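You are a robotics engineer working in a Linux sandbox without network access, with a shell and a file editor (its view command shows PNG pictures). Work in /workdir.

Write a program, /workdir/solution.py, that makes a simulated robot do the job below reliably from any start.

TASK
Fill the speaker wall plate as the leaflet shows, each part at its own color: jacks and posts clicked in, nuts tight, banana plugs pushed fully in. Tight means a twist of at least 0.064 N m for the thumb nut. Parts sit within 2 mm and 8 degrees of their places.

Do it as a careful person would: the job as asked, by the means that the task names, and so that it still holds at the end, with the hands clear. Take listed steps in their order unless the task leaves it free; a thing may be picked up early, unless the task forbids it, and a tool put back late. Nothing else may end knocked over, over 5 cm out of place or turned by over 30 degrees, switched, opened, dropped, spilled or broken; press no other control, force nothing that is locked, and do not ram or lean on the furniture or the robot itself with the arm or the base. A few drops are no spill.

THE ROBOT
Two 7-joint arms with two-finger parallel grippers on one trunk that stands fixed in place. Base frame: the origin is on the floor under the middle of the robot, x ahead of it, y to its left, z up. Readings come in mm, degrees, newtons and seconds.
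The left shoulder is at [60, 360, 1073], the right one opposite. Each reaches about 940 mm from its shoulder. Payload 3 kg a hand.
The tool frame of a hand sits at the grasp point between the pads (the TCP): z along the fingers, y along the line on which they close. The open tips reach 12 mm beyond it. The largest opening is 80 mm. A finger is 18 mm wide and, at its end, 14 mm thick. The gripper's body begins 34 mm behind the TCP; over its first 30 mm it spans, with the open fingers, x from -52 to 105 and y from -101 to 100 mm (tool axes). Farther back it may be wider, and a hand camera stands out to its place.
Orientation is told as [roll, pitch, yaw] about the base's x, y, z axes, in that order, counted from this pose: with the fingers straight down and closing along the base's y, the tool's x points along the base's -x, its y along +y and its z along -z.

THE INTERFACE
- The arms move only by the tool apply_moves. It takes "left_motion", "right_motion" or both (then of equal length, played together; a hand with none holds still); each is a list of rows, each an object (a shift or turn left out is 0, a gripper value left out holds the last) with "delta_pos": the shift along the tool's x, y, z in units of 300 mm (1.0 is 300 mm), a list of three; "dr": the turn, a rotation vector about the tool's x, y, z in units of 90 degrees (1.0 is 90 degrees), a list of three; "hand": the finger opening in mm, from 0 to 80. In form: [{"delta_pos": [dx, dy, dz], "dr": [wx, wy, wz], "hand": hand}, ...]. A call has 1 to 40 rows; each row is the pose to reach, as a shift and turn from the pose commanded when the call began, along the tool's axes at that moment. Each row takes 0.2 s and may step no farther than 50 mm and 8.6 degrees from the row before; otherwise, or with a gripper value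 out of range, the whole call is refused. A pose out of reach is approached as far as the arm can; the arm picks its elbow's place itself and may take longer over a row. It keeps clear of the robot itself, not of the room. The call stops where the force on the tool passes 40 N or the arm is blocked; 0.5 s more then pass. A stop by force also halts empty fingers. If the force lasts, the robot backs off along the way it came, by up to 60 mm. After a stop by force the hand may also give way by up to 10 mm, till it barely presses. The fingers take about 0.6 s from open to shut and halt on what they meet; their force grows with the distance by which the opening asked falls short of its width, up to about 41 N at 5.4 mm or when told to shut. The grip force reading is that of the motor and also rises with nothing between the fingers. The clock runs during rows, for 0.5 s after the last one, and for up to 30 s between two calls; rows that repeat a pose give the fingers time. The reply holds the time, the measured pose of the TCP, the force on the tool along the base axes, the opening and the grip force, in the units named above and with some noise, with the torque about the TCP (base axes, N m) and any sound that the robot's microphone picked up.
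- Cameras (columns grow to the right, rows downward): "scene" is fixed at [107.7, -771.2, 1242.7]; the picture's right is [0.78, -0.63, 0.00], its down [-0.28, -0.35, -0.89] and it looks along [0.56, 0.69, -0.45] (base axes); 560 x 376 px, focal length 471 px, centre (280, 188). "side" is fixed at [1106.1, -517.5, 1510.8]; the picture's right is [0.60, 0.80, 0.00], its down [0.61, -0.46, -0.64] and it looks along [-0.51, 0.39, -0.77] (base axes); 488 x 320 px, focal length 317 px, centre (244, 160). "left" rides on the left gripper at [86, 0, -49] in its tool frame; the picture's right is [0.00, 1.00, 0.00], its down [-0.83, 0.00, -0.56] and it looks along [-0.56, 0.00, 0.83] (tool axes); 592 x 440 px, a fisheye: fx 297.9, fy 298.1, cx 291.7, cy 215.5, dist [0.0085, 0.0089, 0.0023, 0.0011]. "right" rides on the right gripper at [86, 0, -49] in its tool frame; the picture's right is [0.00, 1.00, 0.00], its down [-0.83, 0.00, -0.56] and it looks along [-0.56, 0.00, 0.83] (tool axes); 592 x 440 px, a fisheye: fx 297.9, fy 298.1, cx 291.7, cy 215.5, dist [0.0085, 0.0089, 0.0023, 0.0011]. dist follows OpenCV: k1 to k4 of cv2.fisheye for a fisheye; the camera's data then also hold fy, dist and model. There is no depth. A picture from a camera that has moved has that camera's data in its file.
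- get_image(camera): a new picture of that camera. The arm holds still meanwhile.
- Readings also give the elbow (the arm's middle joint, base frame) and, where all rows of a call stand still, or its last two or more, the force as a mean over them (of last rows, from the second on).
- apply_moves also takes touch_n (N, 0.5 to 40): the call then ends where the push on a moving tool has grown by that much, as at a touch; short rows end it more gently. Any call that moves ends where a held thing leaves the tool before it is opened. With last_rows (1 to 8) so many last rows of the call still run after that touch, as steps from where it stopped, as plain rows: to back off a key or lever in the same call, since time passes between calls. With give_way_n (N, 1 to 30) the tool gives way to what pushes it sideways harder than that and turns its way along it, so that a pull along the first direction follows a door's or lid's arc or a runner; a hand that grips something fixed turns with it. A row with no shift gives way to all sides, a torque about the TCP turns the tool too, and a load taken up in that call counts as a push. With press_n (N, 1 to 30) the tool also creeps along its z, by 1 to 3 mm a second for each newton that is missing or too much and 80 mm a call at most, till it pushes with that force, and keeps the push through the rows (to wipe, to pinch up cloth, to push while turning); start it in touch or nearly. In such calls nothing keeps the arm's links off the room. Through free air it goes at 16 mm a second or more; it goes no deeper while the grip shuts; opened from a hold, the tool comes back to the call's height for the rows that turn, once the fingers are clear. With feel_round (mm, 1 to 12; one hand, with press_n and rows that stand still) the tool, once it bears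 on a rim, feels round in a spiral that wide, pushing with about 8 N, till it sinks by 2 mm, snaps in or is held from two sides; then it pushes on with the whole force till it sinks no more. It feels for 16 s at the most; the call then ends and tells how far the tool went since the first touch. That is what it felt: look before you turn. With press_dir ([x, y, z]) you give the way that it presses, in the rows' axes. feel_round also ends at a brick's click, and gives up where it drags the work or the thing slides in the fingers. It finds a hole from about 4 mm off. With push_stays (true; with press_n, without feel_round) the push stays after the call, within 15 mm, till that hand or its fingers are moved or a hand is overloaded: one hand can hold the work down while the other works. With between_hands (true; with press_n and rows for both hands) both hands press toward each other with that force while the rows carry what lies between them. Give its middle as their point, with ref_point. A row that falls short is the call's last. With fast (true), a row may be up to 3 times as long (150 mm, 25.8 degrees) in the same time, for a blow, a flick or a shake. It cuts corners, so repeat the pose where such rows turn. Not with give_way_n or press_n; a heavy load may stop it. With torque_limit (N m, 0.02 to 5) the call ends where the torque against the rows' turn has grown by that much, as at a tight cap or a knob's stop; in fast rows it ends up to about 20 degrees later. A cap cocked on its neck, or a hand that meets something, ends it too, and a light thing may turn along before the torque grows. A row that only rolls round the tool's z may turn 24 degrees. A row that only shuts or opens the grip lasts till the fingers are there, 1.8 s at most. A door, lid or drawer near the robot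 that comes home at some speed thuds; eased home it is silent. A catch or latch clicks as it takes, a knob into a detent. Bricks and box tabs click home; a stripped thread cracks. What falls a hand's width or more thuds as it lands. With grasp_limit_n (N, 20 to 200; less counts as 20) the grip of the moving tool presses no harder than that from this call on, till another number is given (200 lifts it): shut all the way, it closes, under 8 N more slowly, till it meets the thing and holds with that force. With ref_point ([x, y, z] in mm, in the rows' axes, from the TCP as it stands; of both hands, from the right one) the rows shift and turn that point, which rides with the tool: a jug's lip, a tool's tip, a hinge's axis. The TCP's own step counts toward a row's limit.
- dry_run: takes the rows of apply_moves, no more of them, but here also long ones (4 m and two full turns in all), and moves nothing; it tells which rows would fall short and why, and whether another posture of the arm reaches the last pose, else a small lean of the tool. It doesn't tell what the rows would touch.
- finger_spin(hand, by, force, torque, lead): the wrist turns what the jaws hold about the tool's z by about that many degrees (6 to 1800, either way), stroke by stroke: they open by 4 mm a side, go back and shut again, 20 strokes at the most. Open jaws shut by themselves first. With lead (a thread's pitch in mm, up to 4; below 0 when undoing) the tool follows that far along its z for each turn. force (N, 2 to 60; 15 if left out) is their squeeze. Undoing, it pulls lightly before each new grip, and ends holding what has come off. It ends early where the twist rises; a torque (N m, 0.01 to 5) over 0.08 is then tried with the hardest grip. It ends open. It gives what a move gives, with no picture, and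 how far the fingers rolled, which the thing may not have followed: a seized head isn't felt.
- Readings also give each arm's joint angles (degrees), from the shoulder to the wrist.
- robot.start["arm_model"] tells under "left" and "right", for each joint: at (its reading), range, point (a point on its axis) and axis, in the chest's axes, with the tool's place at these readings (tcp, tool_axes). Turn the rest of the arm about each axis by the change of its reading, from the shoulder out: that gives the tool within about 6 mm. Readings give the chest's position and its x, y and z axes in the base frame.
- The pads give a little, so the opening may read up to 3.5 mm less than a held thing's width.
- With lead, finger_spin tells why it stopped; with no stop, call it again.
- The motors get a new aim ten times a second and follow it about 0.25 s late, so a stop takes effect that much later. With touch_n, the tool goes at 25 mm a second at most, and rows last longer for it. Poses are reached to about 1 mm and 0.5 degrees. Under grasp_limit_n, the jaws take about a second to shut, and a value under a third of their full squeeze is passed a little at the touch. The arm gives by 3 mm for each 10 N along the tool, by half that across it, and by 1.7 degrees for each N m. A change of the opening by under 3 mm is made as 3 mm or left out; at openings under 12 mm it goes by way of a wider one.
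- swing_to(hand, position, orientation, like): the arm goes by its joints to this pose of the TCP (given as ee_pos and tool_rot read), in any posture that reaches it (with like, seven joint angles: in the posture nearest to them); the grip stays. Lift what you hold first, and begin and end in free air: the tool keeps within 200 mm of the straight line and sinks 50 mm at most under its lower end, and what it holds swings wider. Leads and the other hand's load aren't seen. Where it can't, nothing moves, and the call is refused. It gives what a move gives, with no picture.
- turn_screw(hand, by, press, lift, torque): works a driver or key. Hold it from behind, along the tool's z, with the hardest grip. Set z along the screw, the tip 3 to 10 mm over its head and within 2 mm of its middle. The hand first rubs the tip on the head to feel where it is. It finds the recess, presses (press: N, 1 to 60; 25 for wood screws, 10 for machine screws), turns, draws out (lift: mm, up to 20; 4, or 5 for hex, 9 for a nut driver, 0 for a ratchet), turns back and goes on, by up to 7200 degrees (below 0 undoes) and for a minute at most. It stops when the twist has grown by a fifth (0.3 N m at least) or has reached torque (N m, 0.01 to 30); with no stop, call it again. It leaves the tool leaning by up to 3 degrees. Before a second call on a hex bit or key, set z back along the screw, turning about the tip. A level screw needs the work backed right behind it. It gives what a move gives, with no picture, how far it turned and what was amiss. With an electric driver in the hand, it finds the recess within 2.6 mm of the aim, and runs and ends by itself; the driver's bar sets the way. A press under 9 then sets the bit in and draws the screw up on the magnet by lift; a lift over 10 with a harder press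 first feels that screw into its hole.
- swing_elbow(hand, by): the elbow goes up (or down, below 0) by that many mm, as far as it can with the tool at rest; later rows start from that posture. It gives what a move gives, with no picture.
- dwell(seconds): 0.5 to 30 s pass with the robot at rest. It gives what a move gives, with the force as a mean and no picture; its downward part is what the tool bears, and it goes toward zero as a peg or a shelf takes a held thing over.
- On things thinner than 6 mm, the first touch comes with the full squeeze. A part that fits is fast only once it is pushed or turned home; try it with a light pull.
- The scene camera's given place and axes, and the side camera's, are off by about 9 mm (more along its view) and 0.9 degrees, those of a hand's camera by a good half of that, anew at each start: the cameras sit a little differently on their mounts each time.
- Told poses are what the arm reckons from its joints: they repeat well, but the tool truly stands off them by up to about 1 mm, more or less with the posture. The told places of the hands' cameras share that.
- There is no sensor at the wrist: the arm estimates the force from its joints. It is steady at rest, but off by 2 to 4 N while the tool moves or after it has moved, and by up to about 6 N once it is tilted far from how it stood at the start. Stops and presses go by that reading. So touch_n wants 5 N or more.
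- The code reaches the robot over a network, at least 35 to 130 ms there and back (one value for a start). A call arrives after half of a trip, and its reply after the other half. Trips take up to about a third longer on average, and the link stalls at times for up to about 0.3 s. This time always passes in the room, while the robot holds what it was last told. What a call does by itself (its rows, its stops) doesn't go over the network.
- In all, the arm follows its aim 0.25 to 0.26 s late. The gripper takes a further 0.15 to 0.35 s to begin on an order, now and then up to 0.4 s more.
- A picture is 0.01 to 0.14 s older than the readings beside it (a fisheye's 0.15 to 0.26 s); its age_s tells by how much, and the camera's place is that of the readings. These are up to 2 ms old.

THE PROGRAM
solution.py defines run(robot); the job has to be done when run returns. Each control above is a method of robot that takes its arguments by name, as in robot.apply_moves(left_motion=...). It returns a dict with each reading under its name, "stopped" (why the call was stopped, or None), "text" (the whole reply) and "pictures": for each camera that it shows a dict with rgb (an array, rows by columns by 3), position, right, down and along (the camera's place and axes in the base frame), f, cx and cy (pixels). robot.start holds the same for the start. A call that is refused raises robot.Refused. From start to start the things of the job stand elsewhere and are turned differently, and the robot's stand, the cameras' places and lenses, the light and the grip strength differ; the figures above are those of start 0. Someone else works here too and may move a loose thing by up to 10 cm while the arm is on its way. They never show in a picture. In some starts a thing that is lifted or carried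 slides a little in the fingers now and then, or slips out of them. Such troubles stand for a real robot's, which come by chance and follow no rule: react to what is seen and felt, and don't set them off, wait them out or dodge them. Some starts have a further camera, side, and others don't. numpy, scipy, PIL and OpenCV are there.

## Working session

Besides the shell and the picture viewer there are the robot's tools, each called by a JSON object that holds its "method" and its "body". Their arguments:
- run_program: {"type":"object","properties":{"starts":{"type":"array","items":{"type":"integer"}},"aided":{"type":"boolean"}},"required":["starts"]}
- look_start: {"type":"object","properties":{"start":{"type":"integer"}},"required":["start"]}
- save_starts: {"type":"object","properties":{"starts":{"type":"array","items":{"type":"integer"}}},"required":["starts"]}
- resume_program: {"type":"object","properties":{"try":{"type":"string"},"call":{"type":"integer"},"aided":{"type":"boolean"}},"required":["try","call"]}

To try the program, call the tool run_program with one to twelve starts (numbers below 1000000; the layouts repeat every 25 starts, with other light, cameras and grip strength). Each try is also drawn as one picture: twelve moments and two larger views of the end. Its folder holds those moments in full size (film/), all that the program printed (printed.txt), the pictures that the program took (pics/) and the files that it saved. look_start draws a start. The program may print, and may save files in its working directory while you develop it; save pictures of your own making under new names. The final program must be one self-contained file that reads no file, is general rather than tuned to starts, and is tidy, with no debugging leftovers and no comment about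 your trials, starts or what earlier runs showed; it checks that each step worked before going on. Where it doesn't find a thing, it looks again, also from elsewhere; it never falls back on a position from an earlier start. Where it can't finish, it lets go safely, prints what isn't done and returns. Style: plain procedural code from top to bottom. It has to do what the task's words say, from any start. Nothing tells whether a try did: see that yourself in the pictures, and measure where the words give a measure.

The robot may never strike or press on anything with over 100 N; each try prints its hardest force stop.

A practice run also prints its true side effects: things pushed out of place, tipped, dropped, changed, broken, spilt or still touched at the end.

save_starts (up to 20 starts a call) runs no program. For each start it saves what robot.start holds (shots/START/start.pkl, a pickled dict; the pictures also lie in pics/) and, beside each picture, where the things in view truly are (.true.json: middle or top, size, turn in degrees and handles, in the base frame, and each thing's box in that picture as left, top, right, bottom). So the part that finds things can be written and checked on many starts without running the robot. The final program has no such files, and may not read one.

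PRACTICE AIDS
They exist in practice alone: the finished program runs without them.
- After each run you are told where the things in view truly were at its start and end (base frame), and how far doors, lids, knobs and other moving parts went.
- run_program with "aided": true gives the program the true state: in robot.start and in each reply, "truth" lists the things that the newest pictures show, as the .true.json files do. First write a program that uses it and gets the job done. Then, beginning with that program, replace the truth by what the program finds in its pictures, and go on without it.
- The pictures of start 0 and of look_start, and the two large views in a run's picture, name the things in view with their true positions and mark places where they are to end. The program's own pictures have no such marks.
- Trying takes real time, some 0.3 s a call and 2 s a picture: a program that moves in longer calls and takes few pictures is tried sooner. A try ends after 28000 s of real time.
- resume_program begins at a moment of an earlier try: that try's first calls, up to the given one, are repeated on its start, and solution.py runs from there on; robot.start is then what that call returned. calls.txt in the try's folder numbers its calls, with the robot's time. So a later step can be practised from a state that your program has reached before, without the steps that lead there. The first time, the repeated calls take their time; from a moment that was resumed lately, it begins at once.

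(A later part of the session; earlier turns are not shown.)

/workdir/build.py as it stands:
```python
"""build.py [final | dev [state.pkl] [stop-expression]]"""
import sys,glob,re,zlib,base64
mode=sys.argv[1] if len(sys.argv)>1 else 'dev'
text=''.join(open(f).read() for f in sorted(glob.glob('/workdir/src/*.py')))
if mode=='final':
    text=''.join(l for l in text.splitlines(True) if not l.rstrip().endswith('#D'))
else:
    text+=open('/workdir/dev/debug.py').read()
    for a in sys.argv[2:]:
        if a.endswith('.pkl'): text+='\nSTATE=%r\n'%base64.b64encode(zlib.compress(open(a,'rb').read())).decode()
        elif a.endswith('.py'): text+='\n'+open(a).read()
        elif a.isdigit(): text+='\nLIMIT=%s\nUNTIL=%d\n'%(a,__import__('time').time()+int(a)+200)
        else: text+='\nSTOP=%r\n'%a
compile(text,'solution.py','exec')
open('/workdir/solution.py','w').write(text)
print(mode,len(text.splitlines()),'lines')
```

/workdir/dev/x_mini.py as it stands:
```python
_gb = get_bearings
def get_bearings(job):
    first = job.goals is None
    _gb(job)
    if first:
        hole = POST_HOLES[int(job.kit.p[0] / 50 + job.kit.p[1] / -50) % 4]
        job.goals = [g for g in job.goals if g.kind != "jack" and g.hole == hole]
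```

```bash
cd /workdir && cat src/80_fit.py src/90_run.py src/55_survey.py
```

```text
# ------------------------------------------------------------------ putting parts in

LEAST_TWIST = 0.09  # N m; the task's figure with a margin for the reading's noise


def sight_kit(job, arm, view):
    """The kit's pose as this arm reckons it in its present posture."""
    screens = job.fitted + ([carried(arm.held, arm.p, arm.R)] if arm.held else [])
    marks = fit_marks(view, job.kit, (5, 3, 2, 1.5), (1.5, 1.5, 0.4, 0.05, 0.05, 0.15), screens)
    note(job, "marks %.2f" % marks.match, marks.p - job.kit.p, turn_of(marks.R @ job.kit.R.T))  #D
    if marks.match < 0.3:
        job.lost_plate = True
        raise Setback("the plate's marks are not where they were")
    return marks


def lower_into(job, arm, seat, R, entry, inside):
    """Lowers the held part to the pose seat, R, feeling for the opening if need be. Gives how high it stays."""
    def descend():
        shift(job, arm, -(height() + 6) * Z, 1.5, touch_n=6)
        check_hold(job, arm)

    def height():
        return (arm.p + arm.R @ arm.held.p - seat)[2]

    tool = R @ arm.held.R.T
    home_in(job, arm, seat - tool @ arm.held.p + (entry + 2.5) * Z, tool)
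    descend()
    note(job, "lowered %.1f" % height(), level(arm.p + arm.R @ arm.held.p - seat))  #D
    if height() > inside:
        play(job, arm, [arm.aim] * 3, press_n=6, feel_round=3, press_dir=(-Z @ arm.aim[1]).tolist())
        descend()
        note(job, "felt %.1f" % height(), level(arm.p + arm.R @ arm.held.p - seat))  #D
    return height()


def roomy(job, arm, options, opening):
    """The first of the tool's poses that leaves room around the hand and that the arm can get to."""
    things = [job.kit, *job.bulky, *job.fitted, *job.loose]
    return next((option for option in sorted(options, key=lambda option: option.cost)
                 if clearance(option.p, option.R, opening, things, job.kit.p[2]) > 0
                 and can_travel(job, arm, option.p, option.R)), None)


def put_in(job, arm):
    """Puts the held part into one of its holes, pushes it home if the hold allows, and lets go."""
    name, kind = arm.held.kind, KINDS[arm.held.kind]
    options = [Record(goal=goal, p=option.p + kind.rest * Z, R=option.R, yaw=option.yaw,
                      cost=option.cost + job.doubt * job.chance.random())
               for goal in open_goals(job, arm.held) for option in seatings(job, arm, arm.held, seat_of(job.kit, goal))]
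    option = roomy(job, arm, options, arm.opening + 4)
    if not option:
        arm.held.then = "move"
        raise Setback(f"the {name} cannot be put in as it is held")
    goal = job.working = option.goal
    travel(job, arm, option.p + (kind.entry + 18) * Z, option.R)
    view = look(job, arm)
    sight_held(job, arm, view)
    kit = sight_kit(job, arm, view)
    R = turn((option.yaw + heading(kit.R[:, 0])) * Z)
    height = lower_into(job, arm, seat_of(kit, goal), R, kind.entry, kind.inside)
    if height > kind.inside:
        raise Setback(f"the {name} stays {height:.0f} mm above its place")
    if name == "post":
        click(job, arm, name, kind.rest + 1, 22)
    if name == "plug":
        push(job, arm, 0, 12)
    check_posts(job)
    let_go(job, arm)
    goal.part = part_at(goal.kind, goal.colour, seat_of(job.kit, goal), job.kit.R)
    job.fitted.append(goal.part)
    lift(job, arm, 28)


def click(job, arm, name, way, force):
    """Pushes down, harder if need be, till a snap is heard."""
    for more in (0, 5):
        heard = len(job.sounds)
        push(job, arm, way, force + more)
        if job.sounds[heard:][-1:] == ["snap"]:
            return
    raise Setback(f"the {name} did not click")


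def check_posts(job):
    if job.sounds[-1:] == ["pop"]:
        raise Setback("a post was heard to come loose")


# ------------------------------------------------------------------ making parts fast

def hover_over(job, goal, height, opening):
    """Takes a hand upright over a hole. Gives the arm, and the tool point at this height over the seat."""
    p = seat_of(job.kit, goal) + height * Z
    for arm in sorted(job.arms, key=lambda arm: arm.parked + strain(arm, p, oriented(heading(p - arm.shoulder))) / 3):
        poses = [oriented(heading(job.kit.R[:, 0]) + yaw) for yaw in range(0, 360, 15)]
        options = [Record(p=p, R=R, cost=strain(arm, p, R) + 0.02 * turn_between(R, arm.R)) for R in poses]
        option = roomy(job, arm, [option for option in options if option.cost < math.inf], opening)
        if option:
            travel(job, arm, p + 25 * Z, option.R, opening)
            return arm, seat_of(sight_kit(job, arm, look(job, arm)), goal) + height * Z
    raise Setback(f"neither hand gets to the {goal.kind}")


def feel_top(job, goal):
    """Touches the part's top with shut finger tips. Gives the arm, its aim at the seated top, and the excess."""
    kind = KINDS[goal.kind]
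    arm, p = hover_over(job, goal, overhang(goal.part.solids, -Z) + TIP + kind.rest + 1.5, 0)
    p = p - (kind.rest + 1.5) * Z
    home_in(job, arm, p + (kind.rest + 10) * Z, arm.aim[1])
    shift(job, arm, -(kind.rest + 15) * Z, 1.5, touch_n=5)
    excess = arm.p[2] - p[2]
    note(job, "top of", goal.kind, "%.1f" % excess)  #D
    if not -2.5 < excess < kind.rest + 2.5:
        job.fitted = [part for part in job.fitted if part is not goal.part]
        goal.part, job.stale = None, True
        raise Setback(f"the top of the {goal.kind} is {excess:.0f} mm from where it belongs")
    return arm, p, excess


def rolling(p, R, angle, step):
    """Poses that turn the tool about its own axis; angles above 0 tighten."""
    count = math.ceil(abs(angle) / step + 1e-6)
    return [(p, R @ turn(angle * i / count * Z)) for i in range(count + 1)]


def rub_down(job, arm, p, height):
    """Spins the nut on with shut finger tips that rest lightly on it. Gives the height that they end at.

    Rubbing it bears far less on the post than a grip that is a little off its axis would.
    """
    above, on = p + (height + 4) * Z, p + (height - 1.8) * Z
    back = rolling(above, arm.aim[1], twist_of(arm, *arm.aim) - 120, 23)
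    forth = rolling(on, back[-1][1], 240, 23)
    play(job, arm, back[:1] + back + forth[:1] + forth + forth[-1:], 0)
    note(job, "rubbed %.1f" % (arm.p[2] - p[2]), level(arm.p - p))  #D
    check_posts(job)
    return arm.p[2] - p[2]


def twist_nut(job, arm, p):
    """Gives the nut a short turn between the finger tips. Gives the twist with which it resisted."""
    def torque():
        call(job, "dwell", seconds=1.0)
        return arm.torque[2]

    home_in(job, arm, p, oriented(heading(p - arm.shoulder) + 8))
    grip(job, arm, 0, 20)
    play(job, arm, rolling(*arm.aim, 16, 3))
    turning = torque()
    grip(job, arm, 25)
    twist = turning - torque()
    note(job, "twist %.2f" % twist, level(arm.p - p))  #D
    check_posts(job)
    return twist


def tighten(job, goal):
    """Runs the nut down its thread, and twists it till it has twice resisted hard enough."""
    arm, p, excess = feel_top(job, goal)
    heights = [excess]
    for _ in range(3):
        while len(heights) < 12 and (len(heights) < 3 or heights[-3] - heights[-1] > 0.6):
            heights.append(rub_down(job, arm, p, heights[-1]))
        lift(job, arm, 6)
        play(job, arm, rolling(*arm.aim, twist_of(arm, *arm.aim) - 8, 23), 25)
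        twists = []
        while len(twists) < 3 + 2 * sum(twist > LEAST_TWIST for twist in twists):
            twists.append(twist_nut(job, arm, p + (heights[-1] - 4.8) * Z))
            if min([0, *twists][-2:]) > LEAST_TWIST:
                lift(job, arm, 25)
                return
        lift(job, arm, 12)
        heights = heights[-1:]
    raise Setback("the nut does not come tight")


def fasten(job, goal):
    """Finishes what a part needs once it is in its hole."""
    if goal.kind == "nut":
        tighten(job, goal)
    elif goal.kind in ("jack", "bushing"):
        arm, p, excess = feel_top(job, goal)
        if goal.kind == "jack" and excess > 2:
            click(job, arm, goal.kind, excess, 24)
            note(job, "clicked at %.1f" % (arm.p[2] - p[2]))  #D
        lift(job, arm, 20)
    job.goals = [each for each in job.goals if each is not goal]


def click_again(job):
    """Takes the post that came loose by its collar, raises it a little and pushes it home anew."""
    post = Record(kind="post", hole=job.working.hole)
    stack = [part for part in job.fitted if norm(level(part.p - seat_of(job.kit, post))) < 5]
    job.fitted = [part for part in job.fitted if all(part is not each for each in stack)]
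    try:
        arm, p = hover_over(job, post, TIP + 2.8, 26)
    finally:
        job.fitted += stack
    reach_for(job, arm, p)
    grip(job, arm, 0, 20)
    grip(job, arm, 0)
    try:
        lift(job, arm, 6)
        shift(job, arm, -10 * Z, 1.5, touch_n=6)
        click(job, arm, "post", 3, 22)
    finally:
        grip(job, arm, 26)
    lift(job, arm, 40)


# ------------------------------------------------------------------ the job

PATIENCE = 36  # how many steps one part may take


def new_job(robot):
    arms = [Record(name=name, held=None, parked=False, correction=np.zeros(6), light=np.array([1.0, 1, 1, 0, 0, 0]),
                   shoulder=np.add(robot.start["chest position"], robot.start["arm_model"][name]["point"][0]))
            for name in ("left", "right")]
    job = Record(robot=robot, arms=arms, sounds=[], kit=None, table=None, lost_plate=True, stale=True, surveys=0,
                 edges=None, bulky=[], loose=[], fitted=[], goals=None, working=None, failures=[], doubt=0,
                 chance=np.random.default_rng(0))
    job.calls, job.reply = 0, robot.start  #D
    take_readings(job, robot.start)
    for arm in arms:
        arm.aim = arm.p, arm.R
    return job


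def get_bearings(job):
    """Finds the plate, reads off what goes where, and looks for the parts."""
    find_plate(job)
    views = measure_plate(job)
    job.lost_plate = False
    if job.goals is None:
        jacks, poles = read_colours(views, job.kit)
        places = {"jack": zip(jacks, JACK_HOLES), "bushing": zip([WHITE] * 4, POST_HOLES)}
        job.goals = [Record(kind=kind, colour=colour, hole=hole, part=None)
                     for kind in KINDS for colour, hole in places.get(kind, zip(poles, POST_HOLES))]
        note(job, "colours", jacks, poles)  #D
    survey(job, views)


def next_step(job):
    """Does the one thing that is due now."""
    holder = next((arm for arm in job.arms if arm.held), None)
    popped = job.sounds[-1:] == ["pop"]
    if holder:
        check_hold(job, holder)
        then = "move" if popped or job.lost_plate else holder.held.then
        return {"fit": put_in, "hand over": hand_over, "move": set_down}[then](job, holder)
    if job.lost_plate:
        return get_bearings(job)
    if popped:
        return click_again(job)
    for goal in job.goals:
        if goal.part:
            return fasten(job, goal)
    parts = [part for part in job.loose if part.kind == job.goals[0].kind and open_goals(job, part)]
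    if parts and not job.stale:
        return take(job, parts)
    survey(job)
    if not any(part.kind == job.goals[0].kind and open_goals(job, part) for part in job.loose):
        raise Setback(f"no {NAMES[job.goals[0].colour]} {job.goals[0].kind} is to be seen")


def clear_hands(job):
    for arm in job.arms:
        for step in ([set_down] if arm.held else []) + [park]:
            try:
                step(job, arm)
            except (Setback, job.robot.Refused) as setback:
                print(setback)


def run(robot):
    job = new_job(robot)
    job = restored(job)  #D
    steps = setbacks = 0
    while job.goals != [] and steps < PATIENCE:
        steps, left = steps + 1, len(job.goals or ())
        note_step(job)  #D
        try:
            next_step(job)
        except (Setback, robot.Refused) as setback:
            print(setback)
            note(job, "SETBACK", setback)  #D
            setbacks += 1
            for arm in job.arms:
                if arm.held and setbacks % 3 == 0:
                    arm.held.then = "move"
        if len(job.goals or ()) < left:
            steps = setbacks = 0
        job.doubt = 3 * setbacks + max(0, steps - 7)
    if job.kit:
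        clear_hands(job)
    if job.goals is None:
        print("Not done: the plate could not be measured.")
    for goal in job.goals or ():
        print(f"Not done: the {NAMES[goal.colour]} {goal.kind} at {goal.hole}.")
    note_end(job)  #D


# ------------------------------------------------------------------ looking over the bench

# Places for the tool, in the kit's frame: x, y, height and the wrist's twist.
PLATE_STATIONS = [(0, 0, 190, 0), (10, 0, 170, 70), (10, 0, 170, -70), (25, 0, 125, 0)]
BENCH_STATIONS = {
    "right": [(-130, -20, 150, 0), (-130, -190, 150, 0), (-130, -350, 150, 0), (-10, -350, 150, 0),
              (-10, -190, 150, 0), (100, -190, 160, -30), (100, -340, 160, 20), (110, -20, 160, -20)],
    "left": [(-130, 140, 150, 0), (-130, 300, 150, 0), (-20, 310, 150, 0), (-10, 170, 150, 0),
             (100, 130, 160, 30), (110, 300, 160, 0), (115, 230, 190, 40)],
}
BENCH = np.array([[-300, -435], [290, 400]])


def hand_body(arm):
    return body(hand_shape(arm.opening), arm.p, arm.R)


def look(job, arm):
    picture = call(job, "get_image", camera=arm.name)["pictures"][arm.name]
    view = tint(view_of(picture, arm.correction), arm.light)
    view.arm, view.screens = arm, [hand_body(each) for each in job.arms if each is arm or not each.parked]
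    note_view(job, arm, picture, view)  #D
    return view


def visit(job, arm, station, opening=0):
    """Takes the arm as near to a station as it gets without strain."""
    p = job.kit.p + job.kit.R @ station[:3]
    R = oriented(heading(p - arm.shoulder) + station[3])
    while stretch(arm, p, R) > 695:
        p = p - 5 * unit(level(p - arm.shoulder))
    park(job, other(job, arm))
    fly(job, arm, [(p, R)] if arm.aim[0][2] > job.kit.p[2] + 115 else route(job, arm, p, R), opening)


def find_plate(job):
    """Finds the plate roughly: in the first pictures, else with the hands' cameras from other places."""
    patterns = {yaw: plate_pattern(yaw, 3) for yaw in range(-24, 25, 6)}
    views = [view_of(picture) for picture in job.robot.start["pictures"].values()]
    left, right = job.arms
    for arm, x, y in ((right, 450, -250), (left, 450, 250), (right, 600, -150), (left, 600, 150), (None, 0, 0)):
        score, p, yaw = max((match_plate(view, 600 * X, 450, range(680, 801, 12), patterns, 3) for view in views),
                            key=lambda match: match[0])
        note(job, "plate", score, p, yaw)  #D
        if score > 0.55:
            job.kit = body(FIXTURES, p, turn(yaw * Z))
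            return
        if arm:
            fly(job, arm, [(np.array([x, y, 1080.0]), oriented(0))], 0)
            views = [look(job, arm)]
    raise Setback("the plate is not to be seen")


def sight_plate(job, view):
    """The pose of the plate's marks in a close view, or None."""
    yaw = heading(job.kit.R[:, 0])
    patterns = {yaw + off: plate_pattern(yaw + off, 1.5) for off in (-4, 0, 4)}
    score, p, yaw = match_plate(view, job.kit.p, 75 if job.table is None else 24,
                                job.kit.p[2] + np.arange(-42, 43, 6) * (1 if job.table is None else 0.3), patterns, 1.5)
    if score < 0.4:
        return None
    marks = fit_marks(view, body([], p, turn(yaw * Z)), screens=job.fitted)
    note(job, "sight", score, marks.match, marks.p)  #D
    return marks if marks.match > 0.55 else None


def feel_table(job, arm):
    """The table's height, from a touch on the plate between two of its holes."""
    p = job.kit.p + job.kit.R @ [0, -52, PLATE_TOP + TIP]
    travel(job, arm, p + 16 * Z, job.kit.R @ DOWN, 0)
    if not shift(job, arm, -30 * Z, 1.5, touch_n=6):
        raise Setback("the fingers did not meet the plate")
    height = arm.p[2] - TIP - PLATE_TOP
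    shift(job, arm, 30 * Z)
    return height


def read_colours(views, kit):
    """Which colour goes into which hole, by the marks printed beside the holes."""
    def shade(points):
        points = kit.p + (points + PLATE_TOP * Z) @ kit.R.T
        rgb = [sample(view.rgb, project(view, points[None]))[0][in_sight(view, points)] / view.arm.light[:3]
               for view in views]
        return chroma(np.vstack(rgb)).mean(0)

    ring = 13.1 * np.array([turn(angle * Z) @ X for angle in range(0, 360, 10)])
    redness = [shade(ring + [x, y, 0]) @ [1, -0.5, -0.5] for x, y in POST_HOLES]
    shades = [shade(np.array([[x + dx, y + dy, 0] for dx in (-4, 0, 4) for dy in (-16, 16)])) for x, y in JACK_HOLES]
    hues = {GREEN: [-1, 1.6, -0.6], PURPLE: [0.4, -1.5, 1.1], BLUE: [-1.4, 0, 1.4]}
    jacks = max(itertools.permutations(hues), key=lambda order: sum(s @ hues[c] for s, c in zip(shades, order)))
    return jacks, [RED if red > np.median(redness) else BLACK for red in redness]


def measure_plate(job):
    """Looks at the plate from all sides with both hands, to place it and to correct their cameras."""
    sightings = []
    for arm in job.arms[::-1]:
        for station in PLATE_STATIONS:
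            if station is PLATE_STATIONS[-1] and job.table is None and sightings:
                job.table = feel_table(job, arm)
            visit(job, arm, station)
            view = look(job, arm)
            marks = sight_plate(job, view)
            if marks:
                sightings.append((arm.name, view, marks))
                job.kit, corrections = calibrate(sightings, job.table)
        views = [corrected(view, corrections[name]) for name, view, _ in sightings if name == arm.name]
        if len(views) < 2 or job.table is None:
            raise Setback(f"the {arm.name} camera did not make out the plate")
        arm.light = np.median([balance(view, job.kit) for view in views], 0)
    for arm in job.arms:
        arm.correction = corrections[arm.name]
        note(job, "calibrated", arm.name, job.kit.p, heading(job.kit.R[:, 0]), arm.correction, arm.light)  #D
    return [tint(corrected(view, view.arm.correction), view.arm.light) for _, view, _ in sightings]


def scenery(job, without=None, near=None):
    """Everything on the table, or of the parts only those near a place."""
    parts = [part for part in job.fitted + job.loose
             if part is not without and (near is None or norm(part.p - near) < 110)]
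    return [body(FIXTURES + MARKS + OPENINGS + RACK_HOLES + RACK_TOPS, job.kit.p, job.kit.R), *job.bulky, *parts]


def wanted(job):
    return sorted({(goal.kind, goal.colour) for goal in job.goals})


def survey(job, views=()):
    """Looks over the whole bench, each time from other places, and lists the loose parts anew."""
    views = list(views)
    aside = job.chance.uniform(-1, 1, 4) * [20, 45, 10, 35] - [20, 0, 0, 0] if job.surveys else np.zeros(4)
    for arm in job.arms:
        for station in BENCH_STATIONS[arm.name] + ([] if views[:1] and not job.surveys else PLATE_STATIONS[1:2]):
            visit(job, arm, station + aside)
            views.append(look(job, arm))
    job.edges, job.bulky = surroundings(views, job.kit)
    wider = 100 if job.surveys else 0
    low, high = np.maximum(job.edges[0] - 5, BENCH[0] - wider), np.minimum(job.edges[1] + 5, BENCH[1])
    job.loose = []
    job.loose = detect(views, job.kit, scenery(job), low, high, wanted(job))
    job.surveys, job.stale = job.surveys + 1, False
    note_parts(job, "survey", job.loose)  #D


def find_again(job, part, views):
    """The part as close views show it. If it is not where it was, the list of loose parts is put right."""
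    middle = ((middle_of(part) - job.kit.p) @ job.kit.R)[:2]
    job.loose = [each for each in job.loose if each is not part]
    for half, kinds in ((16, [(part.kind, part.colour)]), (125, wanted(job))):
        found = [each for each in detect(views, job.kit, scenery(job, near=part.p), middle - half, middle + half, kinds)
                 if each.share + each.match > 0.65
                 and all(distance_to(known, middle_of(each)[None])[0] > 4 for known in job.loose + job.fitted)]
        note_parts(job, "again", found)  #D
        job.loose += found
        if found and half < 20:
            return found[0]
    raise Setback(f"the {part.kind} is not where it was")
```

```bash
cd /workdir && python3 build.py dev 'job.doubt>=12' 1500 dev/x_mini.py dev/x_nut.py
```

```text
dev 1938 lines
```

{"method": "run_program", "body": {"starts": [18,13,17], "aided": true}}

```text
start 18: the program ran to its end; ended at 469 s after 290 calls; force stops 0; side effects: none; picture: runs/036_start18/film.png
truly, at the start (base frame, mm): insulating bushing middle [632.0, 140.0, 747.0], turned -150.0 degrees; banana plug middle [510.0, -463.0, 767.0], turned -90.0 degrees; insulating bushing middle [611.0, 78.0, 747.0], turned 91.0 degrees; banana plug middle [510.0, -371.0, 767.0], turned -90.0 degrees; insulating bushing middle [608.0, -72.0, 747.0], turned 56.0 degrees; banana plug middle [510.0, -509.0, 767.0], turned -90.0 degrees; insulating bushing middle [375.0, -316.0, 747.0], turned 151.0 degrees; banana plug middle [510.0, -417.0, 767.0], turned -90.0 degrees; binding post middle [475.0, 37.0, 762.0], turned -90.0 degrees; thumb nut middle [377.0, -428.0, 748.0], turned -15.0 degrees; binding post middle [442.0, 156.0, 749.0], turned 13.0 degrees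; thumb nut middle [556.0, -511.0, 748.0], turned -89.0 degrees; binding post middle [501.0, -9.0, 749.0], turned 97.0 degrees; thumb nut middle [533.0, -325.0, 748.0], turned 28.0 degrees; binding post middle [475.0, 83.0, 762.0], turned -90.0 degrees; thumb nut middle [448.0, -447.0, 748.0], turned -52.0 degrees
truly, at the end (base frame, mm): insulating bushing middle [632.0, 140.0, 747.0], turned -150.0 degrees; banana plug middle [462.0, -243.0, 826.0], turned -2.0 degrees; insulating bushing middle [611.0, 78.0, 747.0], turned 91.0 degrees; banana plug middle [510.0, -371.0, 767.0], turned -90.0 degrees; insulating bushing middle [608.0, -72.0, 747.0], turned 56.0 degrees; banana plug middle [510.0, -509.0, 767.0], turned -90.0 degrees; insulating bushing middle [462.0, -242.0, 786.0], turned 162.0 degrees; banana plug middle [510.0, -417.0, 767.0], turned -90.0 degrees; binding post middle [462.0, -242.0, 794.0], turned -149.0 degrees; thumb nut middle [462.0, -242.0, 811.0], turned -26.0 degrees; binding post middle [442.0, 156.0, 749.0], turned 13.0 degrees; thumb nut middle [556.0, -511.0, 748.0], turned -89.0 degrees; binding post middle [501.0, -9.0, 749.0], turned 97.0 degrees; thumb nut middle [533.0, -325.0, 748.0], turned 28.0 degrees; binding post middle [475.0, 83.0, 762.0], turned -90.0 degrees; thumb nut middle [448.0, -447.0, 748.0], turned -52.0 degrees
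a post was heard to come loose

start 13: the program ran to its end; ended at 465 s after 255 calls; force stops 0; side effects: none; picture: runs/036_start13/film.png
truly, at the start (base frame, mm): insulating bushing middle [612.0, 106.0, 747.0], turned 167.0 degrees; banana plug middle [510.0, -363.0, 767.0], turned -90.0 degrees; insulating bushing middle [577.0, -76.0, 747.0], turned -5.0 degrees; banana plug middle [510.0, -271.0, 767.0], turned -90.0 degrees; insulating bushing middle [400.0, -61.0, 747.0], turned 79.0 degrees; banana plug middle [510.0, -409.0, 767.0], turned -90.0 degrees; insulating bushing middle [399.0, -15.0, 747.0], turned -42.0 degrees; banana plug middle [510.0, -317.0, 767.0], turned -90.0 degrees; binding post middle [516.0, 146.0, 749.0], turned 67.0 degrees; thumb nut middle [390.0, -206.0, 748.0], turned -116.0 degrees; binding post middle [433.0, 173.0, 749.0], turned -56.0 degrees; thumb nut middle [298.0, -387.0, 748.0], turned 32.0 degrees; binding post middle [512.0, 48.0, 749.0], turned -113.0 degrees; thumb nut middle [329.0, -260.0, 748.0], turned 79.0 degrees; binding post middle [513.0, 191.0, 749.0], turned -131.0 degrees; thumb nut middle [544.0, -342.0, 748.0], turned 67.0 degrees
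truly, at the end (base frame, mm): insulating bushing middle [612.0, 106.0, 747.0], turned 167.0 degrees; banana plug middle [510.0, -363.0, 767.0], turned -90.0 degrees; insulating bushing middle [462.0, -38.0, 786.0], turned -150.0 degrees; banana plug middle [462.0, -38.0, 826.0], turned -65.0 degrees; insulating bushing middle [400.0, -61.0, 747.0], turned 79.0 degrees; banana plug middle [510.0, -409.0, 767.0], turned -90.0 degrees; insulating bushing middle [399.0, -15.0, 747.0], turned -42.0 degrees; banana plug middle [510.0, -317.0, 767.0], turned -90.0 degrees; binding post middle [516.0, 146.0, 749.0], turned 67.0 degrees; thumb nut middle [462.0, -38.0, 811.0], turned 46.0 degrees; binding post middle [462.0, -38.0, 794.0], turned -5.0 degrees; thumb nut middle [298.0, -387.0, 748.0], turned 32.0 degrees; binding post middle [512.0, 48.0, 749.0], turned -113.0 degrees; thumb nut middle [329.0, -260.0, 748.0], turned 79.0 degrees; binding post middle [513.0, 191.0, 749.0], turned -131.0 degrees; thumb nut middle [544.0, -342.0, 748.0], turned 67.0 degrees
a post was heard to come loose

start 17: the program ran to its end; ended at 396 s after 256 calls; force stops 0; side effects: none; picture: runs/036_start17/film.png
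truly, at the start (base frame, mm): insulating bushing middle [690.0, -49.0, 747.0], turned 136.0 degrees; banana plug middle [610.0, -363.0, 767.0], turned -90.0 degrees; insulating bushing middle [755.0, 198.0, 747.0], turned 132.0 degrees; banana plug middle [610.0, -271.0, 767.0], turned -90.0 degrees; insulating bushing middle [403.0, -77.0, 747.0], turned -84.0 degrees; banana plug middle [610.0, -409.0, 767.0], turned -90.0 degrees; insulating bushing middle [539.0, 84.0, 747.0], turned -45.0 degrees; banana plug middle [610.0, -317.0, 767.0], turned -90.0 degrees; binding post middle [575.0, 137.0, 762.0], turned -90.0 degrees; thumb nut middle [671.0, -245.0, 748.0], turned 7.0 degrees; binding post middle [575.0, 229.0, 762.0], turned -90.0 degrees; thumb nut middle [409.0, -299.0, 748.0], turned -177.0 degrees; binding post middle [570.0, 36.0, 749.0], turned -10.0 degrees; thumb nut middle [565.0, -252.0, 748.0], turned 139.0 degrees; binding post middle [610.0, 208.0, 749.0], turned -131.0 degrees; thumb nut middle [493.0, -297.0, 748.0], turned -25.0 degrees
truly, at the end (base frame, mm): insulating bushing middle [690.0, -49.0, 747.0], turned 136.0 degrees; banana plug middle [610.0, -363.0, 767.0], turned -90.0 degrees; insulating bushing middle [561.0, -142.0, 786.0], turned 90.0 degrees; banana plug middle [561.0, -143.0, 826.0], turned -70.0 degrees; insulating bushing middle [403.0, -77.0, 747.0], turned -84.0 degrees; banana plug middle [610.0, -409.0, 767.0], turned -90.0 degrees; insulating bushing middle [539.0, 84.0, 747.0], turned -45.0 degrees; banana plug middle [610.0, -317.0, 767.0], turned -90.0 degrees; binding post middle [575.0, 137.0, 762.0], turned -90.0 degrees; thumb nut middle [671.0, -245.0, 748.0], turned 7.0 degrees; binding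 post middle [561.0, -142.0, 794.0], turned -130.0 degrees; thumb nut middle [561.0, -142.0, 811.0], turned -169.0 degrees; binding post middle [570.0, 36.0, 749.0], turned -10.0 degrees; thumb nut middle [565.0, -252.0, 748.0], turned 139.0 degrees; binding post middle [610.0, 208.0, 749.0], turned -131.0 degrees; thumb nut middle [493.0, -297.0, 748.0], turned -25.0 degrees
```

```bash
cd /workdir && for s in 18 13 17; do echo == $s; n=$(grep -n "top of nut" runs/036_start$s/log.txt | head -1 | cut -d: -f1); tail -n +$n runs/036_start$s/log.txt | grep -E "  T |Tz|SETB|top of|rubbed|pop" | cut -c1-210 | head -60; done
```

```text
== 18
128 t224/350 top of nut 2.6
129 t230/356 rubbed 1.9 [ 0.12 -0.7   0.  ]
130 t230/359    T rub [('insul', 786.0, 171.0, 0), ('bindi', 794.0, -117.0, 0), ('thumb', 813.0, 152.0, 0)]
131 t236/368 rubbed 1.4 [ 0.22 -0.1   0.  ]
132 t236/370    T rub [('insul', 786.0, 171.0, 0), ('bindi', 794.0, -117.0, 0), ('thumb', 813.0, -71.0, 0)]
133 t242/385 rubbed 0.6 [-0.18 -0.2   0.  ]
134 t242/387    T rub [('insul', 786.0, 165.0, 0), ('bindi', 793.0, -130.0, 0), ('thumb', 812.0, 86.0, 0)]
135 t249/400 rubbed -0.0 [ 0.22 -0.2  -0.  ]
136 t249/402    T rub [('insul', 786.0, 163.0, 0), ('bindi', 793.0, -134.0, 0), ('thumb', 811.0, -145.0, 0)]
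137 t255/414 rubbed -0.4 [-0.48 -0.9  -0.  ]
138 t255/416    T rub [('insul', 786.0, 163.0, 0), ('bindi', 793.0, -134.0, 0), ('thumb', 811.0, 4.0, 0)]
139 t261/427 rubbed -0.5 [-0.58 -0.6  -0.  ]
140 t261/429    T rub [('insul', 786.0, 162.0, 0), ('bindi', 793.0, -134.0, 0), ('thumb', 811.0, -11.0, 0)]
145 t268/435    Tz before [-0.02] F [-0.3, 1.1, -1.7] rot [-0.2, -0.1, 24.2] grip 0.1 o 25.1 z 828.0
148 t272/441    Tz shut [-0.11, -0.11] F [0.5, 1.3, -1.0] rot [0.2, -0.3, 24.1] grip 18.5 o 17.1 z 828.2
151 t276/449    Tz turned [-0.18, -0.18] F [0.8, 1.8, -0.7] rot [0.1, -0.1, 8.6] grip 18.8 o 17.3 z 828.2
154 t280/452    Tz open [-0.31, -0.31] F [0.5, 1.9, 0.1] rot [0.1, -0.1, 8.1] grip 0.0 o 25.3 z 828.2
155 t280/454    T depth 4.8 force 20 angle 16: -0.07 0.13 [('insul', 786.0, 162.0, 0), ('bindi', 793.0, -134.0, 0), ('thumb', 811.0, -11.0, 0)]
160 t286/458    Tz before [-0.07] F [1.3, 0.1, 0.0] rot [0.3, 0.1, 24.5] grip 0.1 o 25.3 z 827.2
161 t287/459   mv r 1 [ 461.2 -242.8  827.3] e [-0.2  0.1  0.2] 0.2 F [0.3, 0.2, 0.0] o 17.1 {'grasp_limit_n': 20} ['heard: pop']
163 t290/462    Tz shut [-0.06, -0.06] F [0.0, 0.3, -0.1] rot [0.3, 0.2, 24.5] grip 18.2 o 17.1 z 827.3
166 t294/469    Tz turned [-0.29, -0.29] F [1.0, 1.8, -2.4] rot [0.0, 0.3, 8.7] grip 17.6 o 17.1 z 827.3
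169 t298/472    Tz open [-0.29, -0.29] F [0.7, 1.6, -2.5] rot [0.0, 0.3, 8.7] grip 0.1 o 25.1 z 827.3
170 t298/474    T depth 4.8 force 20 angle 16: -0.23 0.00 [('insul', 786.0, 161.0, 0), ('bindi', 793.0, -150.0, 0), ('thumb', 811.0, -27.0, 0)]
172 t301/476    Tz before [-0.12] F [0.7, 1.7, -0.5] rot [0.0, 0.4, 24.1] grip 0.0 o 25.1 z 826.2
175 t304/480    Tz shut [-0.12, -0.12] F [0.8, 1.6, -0.5] rot [0.0, 0.4, 24.1] grip 17.9 o 17.3 z 826.2
178 t309/489    Tz turned [-0.14, -0.15] F [1.7, -0.8, -1.0] rot [-0.1, 0.2, 8.4] grip 17.9 o 17.1 z 826.2
181 t313/492    Tz open [-0.16, -0.16] F [2.1, -0.6, -1.0] rot [-0.1, 0.2, 8.5] grip 0.1 o 25.1 z 826.2
182 t313/494    T depth 7 force 20 angle 16: -0.03 0.01 [('insul', 786.0, 161.0, 0), ('bindi', 793.0, -150.0, 0), ('thumb', 811.0, -27.0, 0)]
184 t316/495    Tz before [-0.11] F [1.7, 0.4, -1.5] rot [-0.1, 0.2, 24.3] grip 0.1 o 25.1 z 826.2
187 t319/501    Tz shut [-0.1, -0.1] F [2.0, -0.5, -1.2] rot [-0.1, 0.2, 24.3] grip 18.1 o 17.3 z 826.3
190 t324/508    Tz turned [-0.07, -0.07] F [1.3, 0.0, 0.0] rot [0.0, 0.2, 8.6] grip 17.2 o 17.1 z 826.3
193 t328/512    Tz open [-0.09, -0.1] F [1.3, 0.9, 0.5] rot [0.0, 0.2, 8.6] grip 0.2 o 25.1 z 826.3
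194 t328/514    T depth 7 force 20 angle 16: 0.03 0.02 [('insul', 786.0, 161.0, 0), ('bindi', 793.0, -150.0, 0), ('thumb', 811.0, -27.0, 0)]
196 t330/516    Tz before [-0.13] F [1.0, 1.5, -0.8] rot [0.0, -0.3, 24.4] grip 0.1 o 25.1 z 822.8
199 t334/523    Tz shut [-0.13, -0.13] F [0.8, 1.8, -0.4] rot [0.0, -0.3, 24.4] grip 18.4 o 17.3 z 822.9
202 t338/532    Tz turned [-0.13, -0.13] F [0.1, 1.6, -0.7] rot [0.1, -0.4, 8.4] grip 17.8 o 17.1 z 823.0
205 t342/536    Tz open [-0.1, -0.1] F [0.0, 1.8, -0.8] rot [0.0, -0.4, 8.4] grip 0.1 o 25.3 z 823.0
206 t342/538    T depth 10 force 20 angle 16: 0.00 -0.03 [('insul', 786.0, 162.0, 0), ('bindi', 793.0, -150.0, 0), ('thumb', 811.0, -27.0, 0)]
208 t345/540    Tz before [-0.06] F [0.3, 0.5, -0.9] rot [0.0, -0.3, 24.1] grip 0.0 o 25.3 z 822.9
211 t349/546    Tz shut [-0.05, -0.04] F [0.0, 0.6, -1.5] rot [0.0, -0.3, 24.1] grip 18.5 o 17.3 z 823.0
214 t352/553    Tz turned [-0.04, -0.04] F [1.6, 1.5, -1.0] rot [0.1, 0.0, 16.5] grip 18.7 o 17.5 z 823.0
217 t356/556    Tz open [-0.09, -0.1] F [0.9, 1.6, -1.8] rot [0.1, 0.0, 16.1] grip 0.1 o 25.5 z 823.0
218 t356/557    T depth 10 force 20 angle 8: 0.00 0.06 [('insul', 786.0, 162.0, 0), ('bindi', 793.0, -150.0, 0), ('thumb', 811.0, -27.0, 0)]
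222 t361/562    Tz before [-0.09] F [0.8, 0.4, -1.1] rot [0.0, 0.0, 24.2] grip 0.1 o 25.5 z 827.3
225 t364/567    Tz shut [-0.07, -0.07] F [0.6, 0.4, -0.7] rot [0.1, -0.1, 24.2] grip 17.5 o 17.3 z 827.3
228 t370/576    Tz turned [-0.13, -0.13] F [0.2, 1.3, -1.7] rot [-0.1, 0.1, -5.4] grip 17.8 o 17.3 z 827.4
231 t373/579    Tz open [-0.26, -0.26] F [0.0, 1.6, -1.1] rot [0.0, 0.1, -5.7] grip 0.1 o 25.3 z 827.4
232 t373/581    T depth 4.8 force 20 angle 30: -0.06 0.13 [('insul', 786.0, 162.0, 0), ('bindi', 793.0, -150.0, 0), ('thumb', 811.0, -27.0, 0)]
250 t399/615   mv r 5 [ 461.4 -243.6  849.3] e [2.1 0.4 5.8] 0.3 F [0.9, 1.6, -1.3] o 12.0 {'touch_n': 16} ['heard: pop', "stopped in row 4 (right hand): the force on the tool changed by as much as was asked; t
250 t399/615 SETBACK a post was heard to come loose
== 13
155 t306/472 top of nut 3.0
156 t310/478 rubbed 2.1 [-0.34  0.7   0.  ]
157 t310/480    T rub [('insul', 786.0, 18.0, 0), ('thumb', 813.0, 74.0, 0), ('bindi', 793.0, -131.0, 0)]
158 t317/487 rubbed 1.5 [-0.64 -0.1   0.  ]
159 t317/489    T rub [('insul', 786.0, 18.0, 0), ('thumb', 812.0, -130.0, 0), ('bindi', 793.0, -131.0, 0)]
160 t323/499 rubbed 0.9 [-0.24 -0.1   0.  ]
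161 t323/501    T rub [('insul', 786.0, 13.0, 0), ('thumb', 812.0, 9.0, 0), ('bindi', 793.0, -140.0, 0)]
162 t329/511 rubbed 0.1 [-0.14 -0.3   0.  ]
163 t329/513    T rub [('insul', 786.0, 9.0, 0), ('thumb', 811.0, 149.0, 0), ('bindi', 793.0, -149.0, 0)]
164 t335/526 rubbed -0.3 [-0.54  0.3  -0.  ]
165 t335/528    T rub [('insul', 786.0, 9.0, 0), ('thumb', 811.0, -78.0, 0), ('bindi', 793.0, -149.0, 0)]
166 t341/536 rubbed -0.6 [-0.04  0.8  -0.  ]
167 t341/537    T rub [('insul', 786.0, 9.0, 0), ('thumb', 811.0, -94.0, 0), ('bindi', 793.0, -149.0, 0)]
168 t348/548   mv r 27 [461.  -37.7 831.1] e [-0.4 -0.3  2. ] 0.7 F [-0.5, -0.7, 6.4] o 0.0  ['heard: pop']
168 t348/548 rubbed -0.4 [-0.44 -0.3  -0.  ]
168 t348/548 SETBACK a post was heard to come loose
186 t370/579 top of nut -0.6
187 t376/585 rubbed -0.7 [ 0.64 -0.39 -0.  ]
188 t376/586    T rub [('insul', 786.0, -140.0, 0), ('thumb', 811.0, 62.0, 0), ('bindi', 794.0, 10.0, 0)]
189 t382/592 rubbed -0.7 [ 0.84 -0.69 -0.  ]
190 t382/594    T rub [('insul', 786.0, -140.0, 0), ('thumb', 811.0, 62.0, 0), ('bindi', 794.0, 10.0, 0)]
197 t390/602    Tz before [-0.04] F [0.2, -1.7, -0.4] rot [0.1, -0.2, 46.9] grip 0.1 o 24.8 z 826.2
200 t394/607    Tz shut [-0.02, -0.02] F [1.6, 0.7, 0.9] rot [-0.1, 0.4, 46.9] grip 19.6 o 17.1 z 826.4
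203 t399/614    Tz turned [0.12, 0.11] F [1.0, -1.1, 0.7] rot [-0.1, 0.3, 30.8] grip 18.4 o 17.1 z 826.4
206 t402/617    Tz open [0.01, 0.01] F [0.9, -1.1, 0.6] rot [-0.1, 0.3, 30.8] grip 0.0 o 24.8 z 826.4
207 t402/619    T depth 4.8 force 20 angle 16: 0.13 0.10 [('insul', 786.0, -140.0, 0), ('thumb', 811.0, 62.0, 0), ('bindi', 794.0, 10.0, 0)]
212 t408/624    Tz before [0.02] F [0.0, 0.2, 1.2] rot [0.3, 0.1, 46.6] grip 0.1 o 24.8 z 826.0
213 t410/626   mv r 1 [460.7 -37.4 825.9] e [-0.4 -0.3 -0.3] 0.4 F [0.7, 0.4, -1.8] o 17.1 {'grasp_limit_n': 20} ['heard: pop']
215 t412/629    Tz shut [0.0, 0.0] F [0.4, 0.2, -1.8] rot [0.3, 0.1, 47.1] grip 21.0 o 17.1 z 825.9
218 t416/636    Tz turned [-0.03, -0.02] F [0.4, -0.4, 0.5] rot [-0.1, 0.2, 30.9] grip 20.2 o 17.1 z 825.9
221 t420/640    Tz open [-0.03, -0.03] F [0.4, -0.3, 0.5] rot [-0.1, 0.2, 30.9] grip 0.0 o 25.2 z 825.9
222 t420/641    T depth 4.8 force 20 angle 16: -0.03 0.00 [('insul', 786.0, -149.0, 0), ('thumb', 811.0, 46.0, 0), ('bindi', 793.0, -6.0, 0)]
== 17
125 t215/336 top of nut 2.4
126 t220/342 rubbed 1.9 [-0.11 -0.11  0.  ]
127 t220/345    T rub [('insul', 786.0, 92.0, 0), ('bindi', 794.0, -118.0, 0), ('thumb', 813.0, 2.0, 0)]
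128 t226/351 rubbed 1.4 [-0.01 -0.21  0.  ]
129 t226/353    T rub [('insul', 786.0, 92.0, 0), ('bindi', 794.0, -118.0, 0), ('thumb', 813.0, 162.0, 0)]
130 t233/363 rubbed 0.7 [-0.61 -0.41  0.  ]
131 t233/365    T rub [('insul', 786.0, 92.0, 0), ('bindi', 794.0, -118.0, 0), ('thumb', 812.0, -23.0, 0)]
132 t239/376 rubbed 0.2 [-0.11 -0.51  0.  ]
133 t239/378    T rub [('insul', 786.0, 92.0, 0), ('bindi', 794.0, -118.0, 0), ('thumb', 812.0, 127.0, 0)]
134 t245/388 rubbed -0.3 [-0.61 -0.41 -0.  ]
135 t245/390    T rub [('insul', 786.0, 92.0, 0), ('bindi', 794.0, -118.0, 0), ('thumb', 811.0, -69.0, 0)]
136 t251/397 rubbed -0.7 [-0.21 -0.91 -0.  ]
137 t251/399    T rub [('insul', 786.0, 92.0, 0), ('bindi', 794.0, -118.0, 0), ('thumb', 811.0, -147.0, 0)]
138 t257/405 rubbed -0.7 [-0.41 -0.61 -0.  ]
139 t257/408    T rub [('insul', 786.0, 92.0, 0), ('bindi', 794.0, -118.0, 0), ('thumb', 811.0, -151.0, 0)]
144 t264/414    Tz before [0.03] F [1.0, -0.2, 0.0] rot [-0.2, 0.1, 31.5] grip 0.1 o 25.0 z 828.2
147 t267/419    Tz shut [-0.05, -0.03] F [1.8, -3.7, -0.6] rot [-0.3, 0.1, 31.3] grip 16.3 o 17.0 z 828.3
148 t269/422   mv r 7 [ 561.7 -141.3  828.1] e [-0.3  0.7 -0.1] 0.2 F [0.7, -1.8, -0.4] o 17.0  ['heard: pop']
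150 t272/425    Tz turned [-0.22, -0.22] F [0.6, -1.8, -0.3] rot [0.1, 0.0, 15.6] grip 16.7 o 17.0 z 828.1
153 t275/429    Tz open [-0.22, -0.22] F [0.5, -1.7, -0.4] rot [0.1, 0.0, 15.6] grip 0.2 o 25.0 z 828.1
154 t275/431    T depth 4.8 force 20 angle 16: -0.18 0.00 [('insul', 786.0, 90.0, 0), ('bindi', 793.0, -129.0, 0), ('thumb', 811.0, -163.0, 0)]
158 t280/434    Tz before [-0.29] F [-1.3, -2.7, 0.0] rot [0.0, -0.3, 31.7] grip 0.0 o 25.0 z 827.6
161 t283/439    Tz shut [-0.29, -0.28] F [0.4, -2.2, 0.6] rot [0.0, -0.3, 31.7] grip 17.4 o 17.2 z 827.6
164 t287/447    Tz turned [-0.1, -0.08] F [-1.3, 1.4, 0.1] rot [0.2, -0.3, 16.0] grip 16.7 o 17.0 z 827.6
167 t291/450    Tz open [-0.2, -0.21] F [1.1, -1.5, -0.6] rot [0.2, -0.3, 15.7] grip 0.1 o 25.0 z 827.6
168 t291/452    T depth 4.8 force 20 angle 16: 0.20 0.12 [('insul', 786.0, 90.0, 0), ('bindi', 793.0, -129.0, 0), ('thumb', 811.0, -163.0, 0)]
170 t293/454    Tz before [-0.24] F [1.0, -0.6, 0.3] rot [0.1, -0.2, 31.7] grip 0.0 o 25.0 z 826.3
173 t297/460    Tz shut [-0.26, -0.25] F [-0.3, 1.6, 0.3] rot [0.1, -0.2, 31.7] grip 16.4 o 17.4 z 826.3
174 t299/463   mv r 7 [ 562.2 -143.2  826.1] e [ 0.3 -1.5 -0.2] 0.3 F [-0.2, -2.2, 0.1] o 17.2  ['heard: pop']
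176 t301/466    Tz turned [-0.16, -0.18] F [-0.2, -2.2, 0.2] rot [0.1, 0.0, 15.4] grip 15.6 o 17.2 z 826.1
179 t305/470    Tz open [-0.18, -0.16] F [-0.2, -2.1, 0.1] rot [0.1, 0.0, 15.4] grip 0.1 o 25.2 z 826.1
180 t305/471    T depth 7 force 20 angle 16: 0.09 0.00 [('insul', 786.0, 90.0, 0), ('bindi', 793.0, -130.0, 0), ('thumb', 811.0, -164.0, 0)]
185 t310/476    Tz before [-0.09] F [0.3, -0.8, 0.4] rot [0.0, 0.0, 31.4] grip 0.1 o 25.2 z 825.1
188 t314/482    Tz shut [-0.08, -0.07] F [0.6, -1.9, 2.4] rot [0.0, -0.1, 31.3] grip 16.4 o 17.6 z 825.4
191 t318/489    Tz turned [-0.02, 0.0] F [-1.6, -3.0, -0.2] rot [0.0, 0.2, 15.5] grip 16.1 o 17.2 z 825.4
194 t322/493    Tz open [-0.07, -0.07] F [0.6, -1.8, -0.8] rot [0.0, 0.2, 15.5] grip 0.0 o 25.2 z 825.4
195 t322/494    T depth 7 force 20 angle 16: 0.07 0.06 [('insul', 786.0, 90.0, 0), ('bindi', 793.0, -130.0, 0), ('thumb', 811.0, -164.0, 0)]
199 t326/498    Tz before [-0.14] F [1.1, -1.4, -0.9] rot [-0.1, 0.2, 31.8] grip 0.0 o 25.2 z 822.5
202 t330/504    Tz shut [-0.18, -0.18] F [3.2, -4.1, 0.7] rot [-0.1, 0.2, 31.7] grip 16.7 o 17.6 z 822.5
203 t332/508   mv r 7 [ 562.  -141.6  822.7] e [-0.1  0.2  0.2] 0.3 F [2.1, -2.3, 0.3] o 17.2  ['heard: pop']
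205 t334/513    Tz turned [-0.06, -0.06] F [1.3, -2.1, -0.1] rot [0.1, 0.0, 15.5] grip 15.5 o 17.2 z 822.7
208 t338/517    Tz open [-0.07, -0.07] F [0.6, -2.0, -0.1] rot [0.1, 0.0, 15.5] grip 0.0 o 25.2 z 822.7
209 t338/519    T depth 10 force 20 angle 16: 0.12 0.01 [('insul', 786.0, 90.0, 0), ('bindi', 794.0, -130.0, 0), ('thumb', 811.0, -165.0, 0)]
211 t340/521    Tz before [-0.09] F [1.5, -2.0, -1.8] rot [0.0, 0.1, 31.6] grip 0.0 o 25.2 z 823.3
214 t344/529    Tz shut [-0.08, -0.08] F [1.4, -2.0, -1.8] rot [0.0, 0.1, 31.6] grip 16.3 o 17.4 z 823.3
217 t348/536    Tz turned [-0.13, -0.12] F [0.9, -0.9, -0.7] rot [0.0, 0.0, 23.4] grip 16.3 o 17.2 z 823.4
220 t351/540    Tz open [-0.11, -0.11] F [0.6, -0.6, 0.4] rot [0.0, 0.0, 23.4] grip 0.1 o 25.2 z 823.4
221 t351/541    T depth 10 force 20 angle 8: -0.04 -0.01 [('insul', 786.0, 90.0, 0), ('bindi', 794.0, -130.0, 0), ('thumb', 811.0, -165.0, 0)]
224 t354/544    Tz before [-0.36] F [2.4, -0.5, -0.9] rot [0.0, 0.0, 31.5] grip 0.0 o 25.2 z 827.6
227 t358/552    Tz shut [-0.35, -0.35] F [0.9, 0.1, 1.1] rot [0.4, -0.4, 31.5] grip 16.1 o 17.4 z 827.6
230 t363/561    Tz turned [0.02, 0.02] F [1.9, -1.1, -2.1] rot [0.4, 0.0, 1.5] grip 16.7 o 17.2 z 827.9
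233 t367/564    Tz open [-0.07, -0.07] F [1.8, -0.9, -2.1] rot [0.4, 0.0, 1.5] grip 0.1 o 25.2 z 827.9
234 t367/566    T depth 4.8 force 20 angle 30: 0.37 0.09 [('insul', 786.0, 90.0, 0), ('bindi', 794.0, -130.0, 0), ('thumb', 811.0, -169.0, 0)]
```

```bash
cd /workdir && for s in 18 13 17; do echo == $s; grep -E "heard" runs/036_start$s/log.txt | cut -c1-200; done; ls runs | tail -60 | tr '\n' ' '; ls runs/027*; cut -c1-220 runs/027*/printed.txt | head -70
```

```text
== 18
98 t183/288   mv l 11 [ 461.6 -242.   816.8] e [ 1.4 -1.9 13.2] 0.8 F [-1.3, 3.2, 23.0] o 8.7 {'touch_n': 26} ['heard: snap']
161 t287/459   mv r 1 [ 461.2 -242.8  827.3] e [-0.2  0.1  0.2] 0.2 F [0.3, 0.2, 0.0] o 17.1 {'grasp_limit_n': 20} ['heard: pop']
167 t296/471   mv r 1 [ 461.3 -242.9  827.3] e [-0.1 -0.   0.2] 0.4 F [0.8, 1.6, -2.4] o 25.1 {'grasp_limit_n': 200} ['heard: snap']
250 t399/615   mv r 5 [ 461.4 -243.6  849.3] e [2.1 0.4 5.8] 0.3 F [0.9, 1.6, -1.3] o 12.0 {'touch_n': 16} ['heard: pop', "stopped in row 4 (right hand): the force on the tool changed by as much as wa
250 t399/615 SETBACK a post was heard to come loose
268 t434/663   mv r 11 [ 461.9 -242.5  809.4] e [ 3.2  1.1 13.4] 0.5 F [5.1, 2.7, -1.2] o 17.7 {'touch_n': 26} ['heard: snap', "stopped in row 8 (right hand): the force on the tool changed by as much 
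== 13
125 t266/422   mv l 11 [461.3 -37.3 816.2] e [ 1.8 -1.5 10.1] 0.8 F [-0.9, 1.7, 22.2] o 8.4 {'touch_n': 26} ['heard: snap']
168 t348/548   mv r 27 [461.  -37.7 831.1] e [-0.4 -0.3  2. ] 0.7 F [-0.5, -0.7, 6.4] o 0.0  ['heard: pop']
168 t348/548 SETBACK a post was heard to come loose
177 t360/567   mv r 11 [460.8 -37.  808.1] e [ 2.3  1.9 13.7] 0.6 F [2.1, -1.5, 2.8] o 17.1 {'touch_n': 26} ['heard: snap', "stopped in row 10 (right hand): the force on the tool changed by as much as
213 t410/626   mv r 1 [460.7 -37.4 825.9] e [-0.4 -0.3 -0.3] 0.4 F [0.7, 0.4, -1.8] o 17.1 {'grasp_limit_n': 20} ['heard: pop']
232 t433/662   mv r 11 [461.8 -37.1 809.1] e [ 2.7  2.4 13.8] 0.6 F [-0.2, 0.1, 1.0] o 17.5 {'touch_n': 26} ['heard: snap', "stopped in row 11 (right hand): the force on the tool changed by as much as
== 17
95 t177/272   mv l 11 [ 561.3 -142.3  817.8] e [ 2.1 -2.1 12.8] 0.8 F [-1.8, 3.2, 24.5] o 8.6 {'touch_n': 26} ['heard: snap']
148 t269/422   mv r 7 [ 561.7 -141.3  828.1] e [-0.3  0.7 -0.1] 0.2 F [0.7, -1.8, -0.4] o 17.0  ['heard: pop']
151 t273/428   mv r 1 [ 561.8 -141.4  828.1] e [-0.2  0.6 -0.1] 0.2 F [0.6, -1.8, -0.3] o 25.0 {'grasp_limit_n': 200} ['heard: snap']
174 t299/463   mv r 7 [ 562.2 -143.2  826.1] e [ 0.3 -1.5 -0.2] 0.3 F [-0.2, -2.2, 0.1] o 17.2  ['heard: pop']
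177 t302/468   mv r 1 [ 562.  -142.7  826.1] e [ 0.1 -1.  -0.2] 0.3 F [-0.2, -2.2, 0.2] o 25.2 {'grasp_limit_n': 200} ['heard: snap']
203 t332/508   mv r 7 [ 562.  -141.6  822.7] e [-0.1  0.2  0.2] 0.3 F [2.1, -2.3, 0.3] o 17.2  ['heard: pop']
206 t336/515   mv r 1 [ 562.2 -141.7  822.7] e [0.1 0.1 0.2] 0.2 F [0.7, -2.0, -0.2] o 25.2 {'grasp_limit_n': 200} ['heard: snap']
005_start8 006_start8 007_start8 008_start22 009_start22 010_start22 011_start22 012_start22 013_start22 014_start22 015_start22 016_start22 017_start22 018_start22 019_start22 020_start0 020_start11 020_start13 020_start15 020_start17 020_start18 020_start20 020_start21 020_start3 020_start5 020_start8 020_start9 021_start22 022_start22 023_start22 024_start22 025_start22 026_start22 027_start22 028_start22 029_start22 030_start22 031_start13 031_start17 031_start20 031_start9 032_start22 033_start22 033_start8 034_start0 034_start11 034_start13 034_start17 034_start18 034_start20 034_start21 034_start22 034_start3 034_start5 034_start6 034_start8 035_start22 036_start13 036_start17 036_start18 calls.txt
film
film.png
log.txt
pics
printed.txt
shots.pkl
solution.py
```

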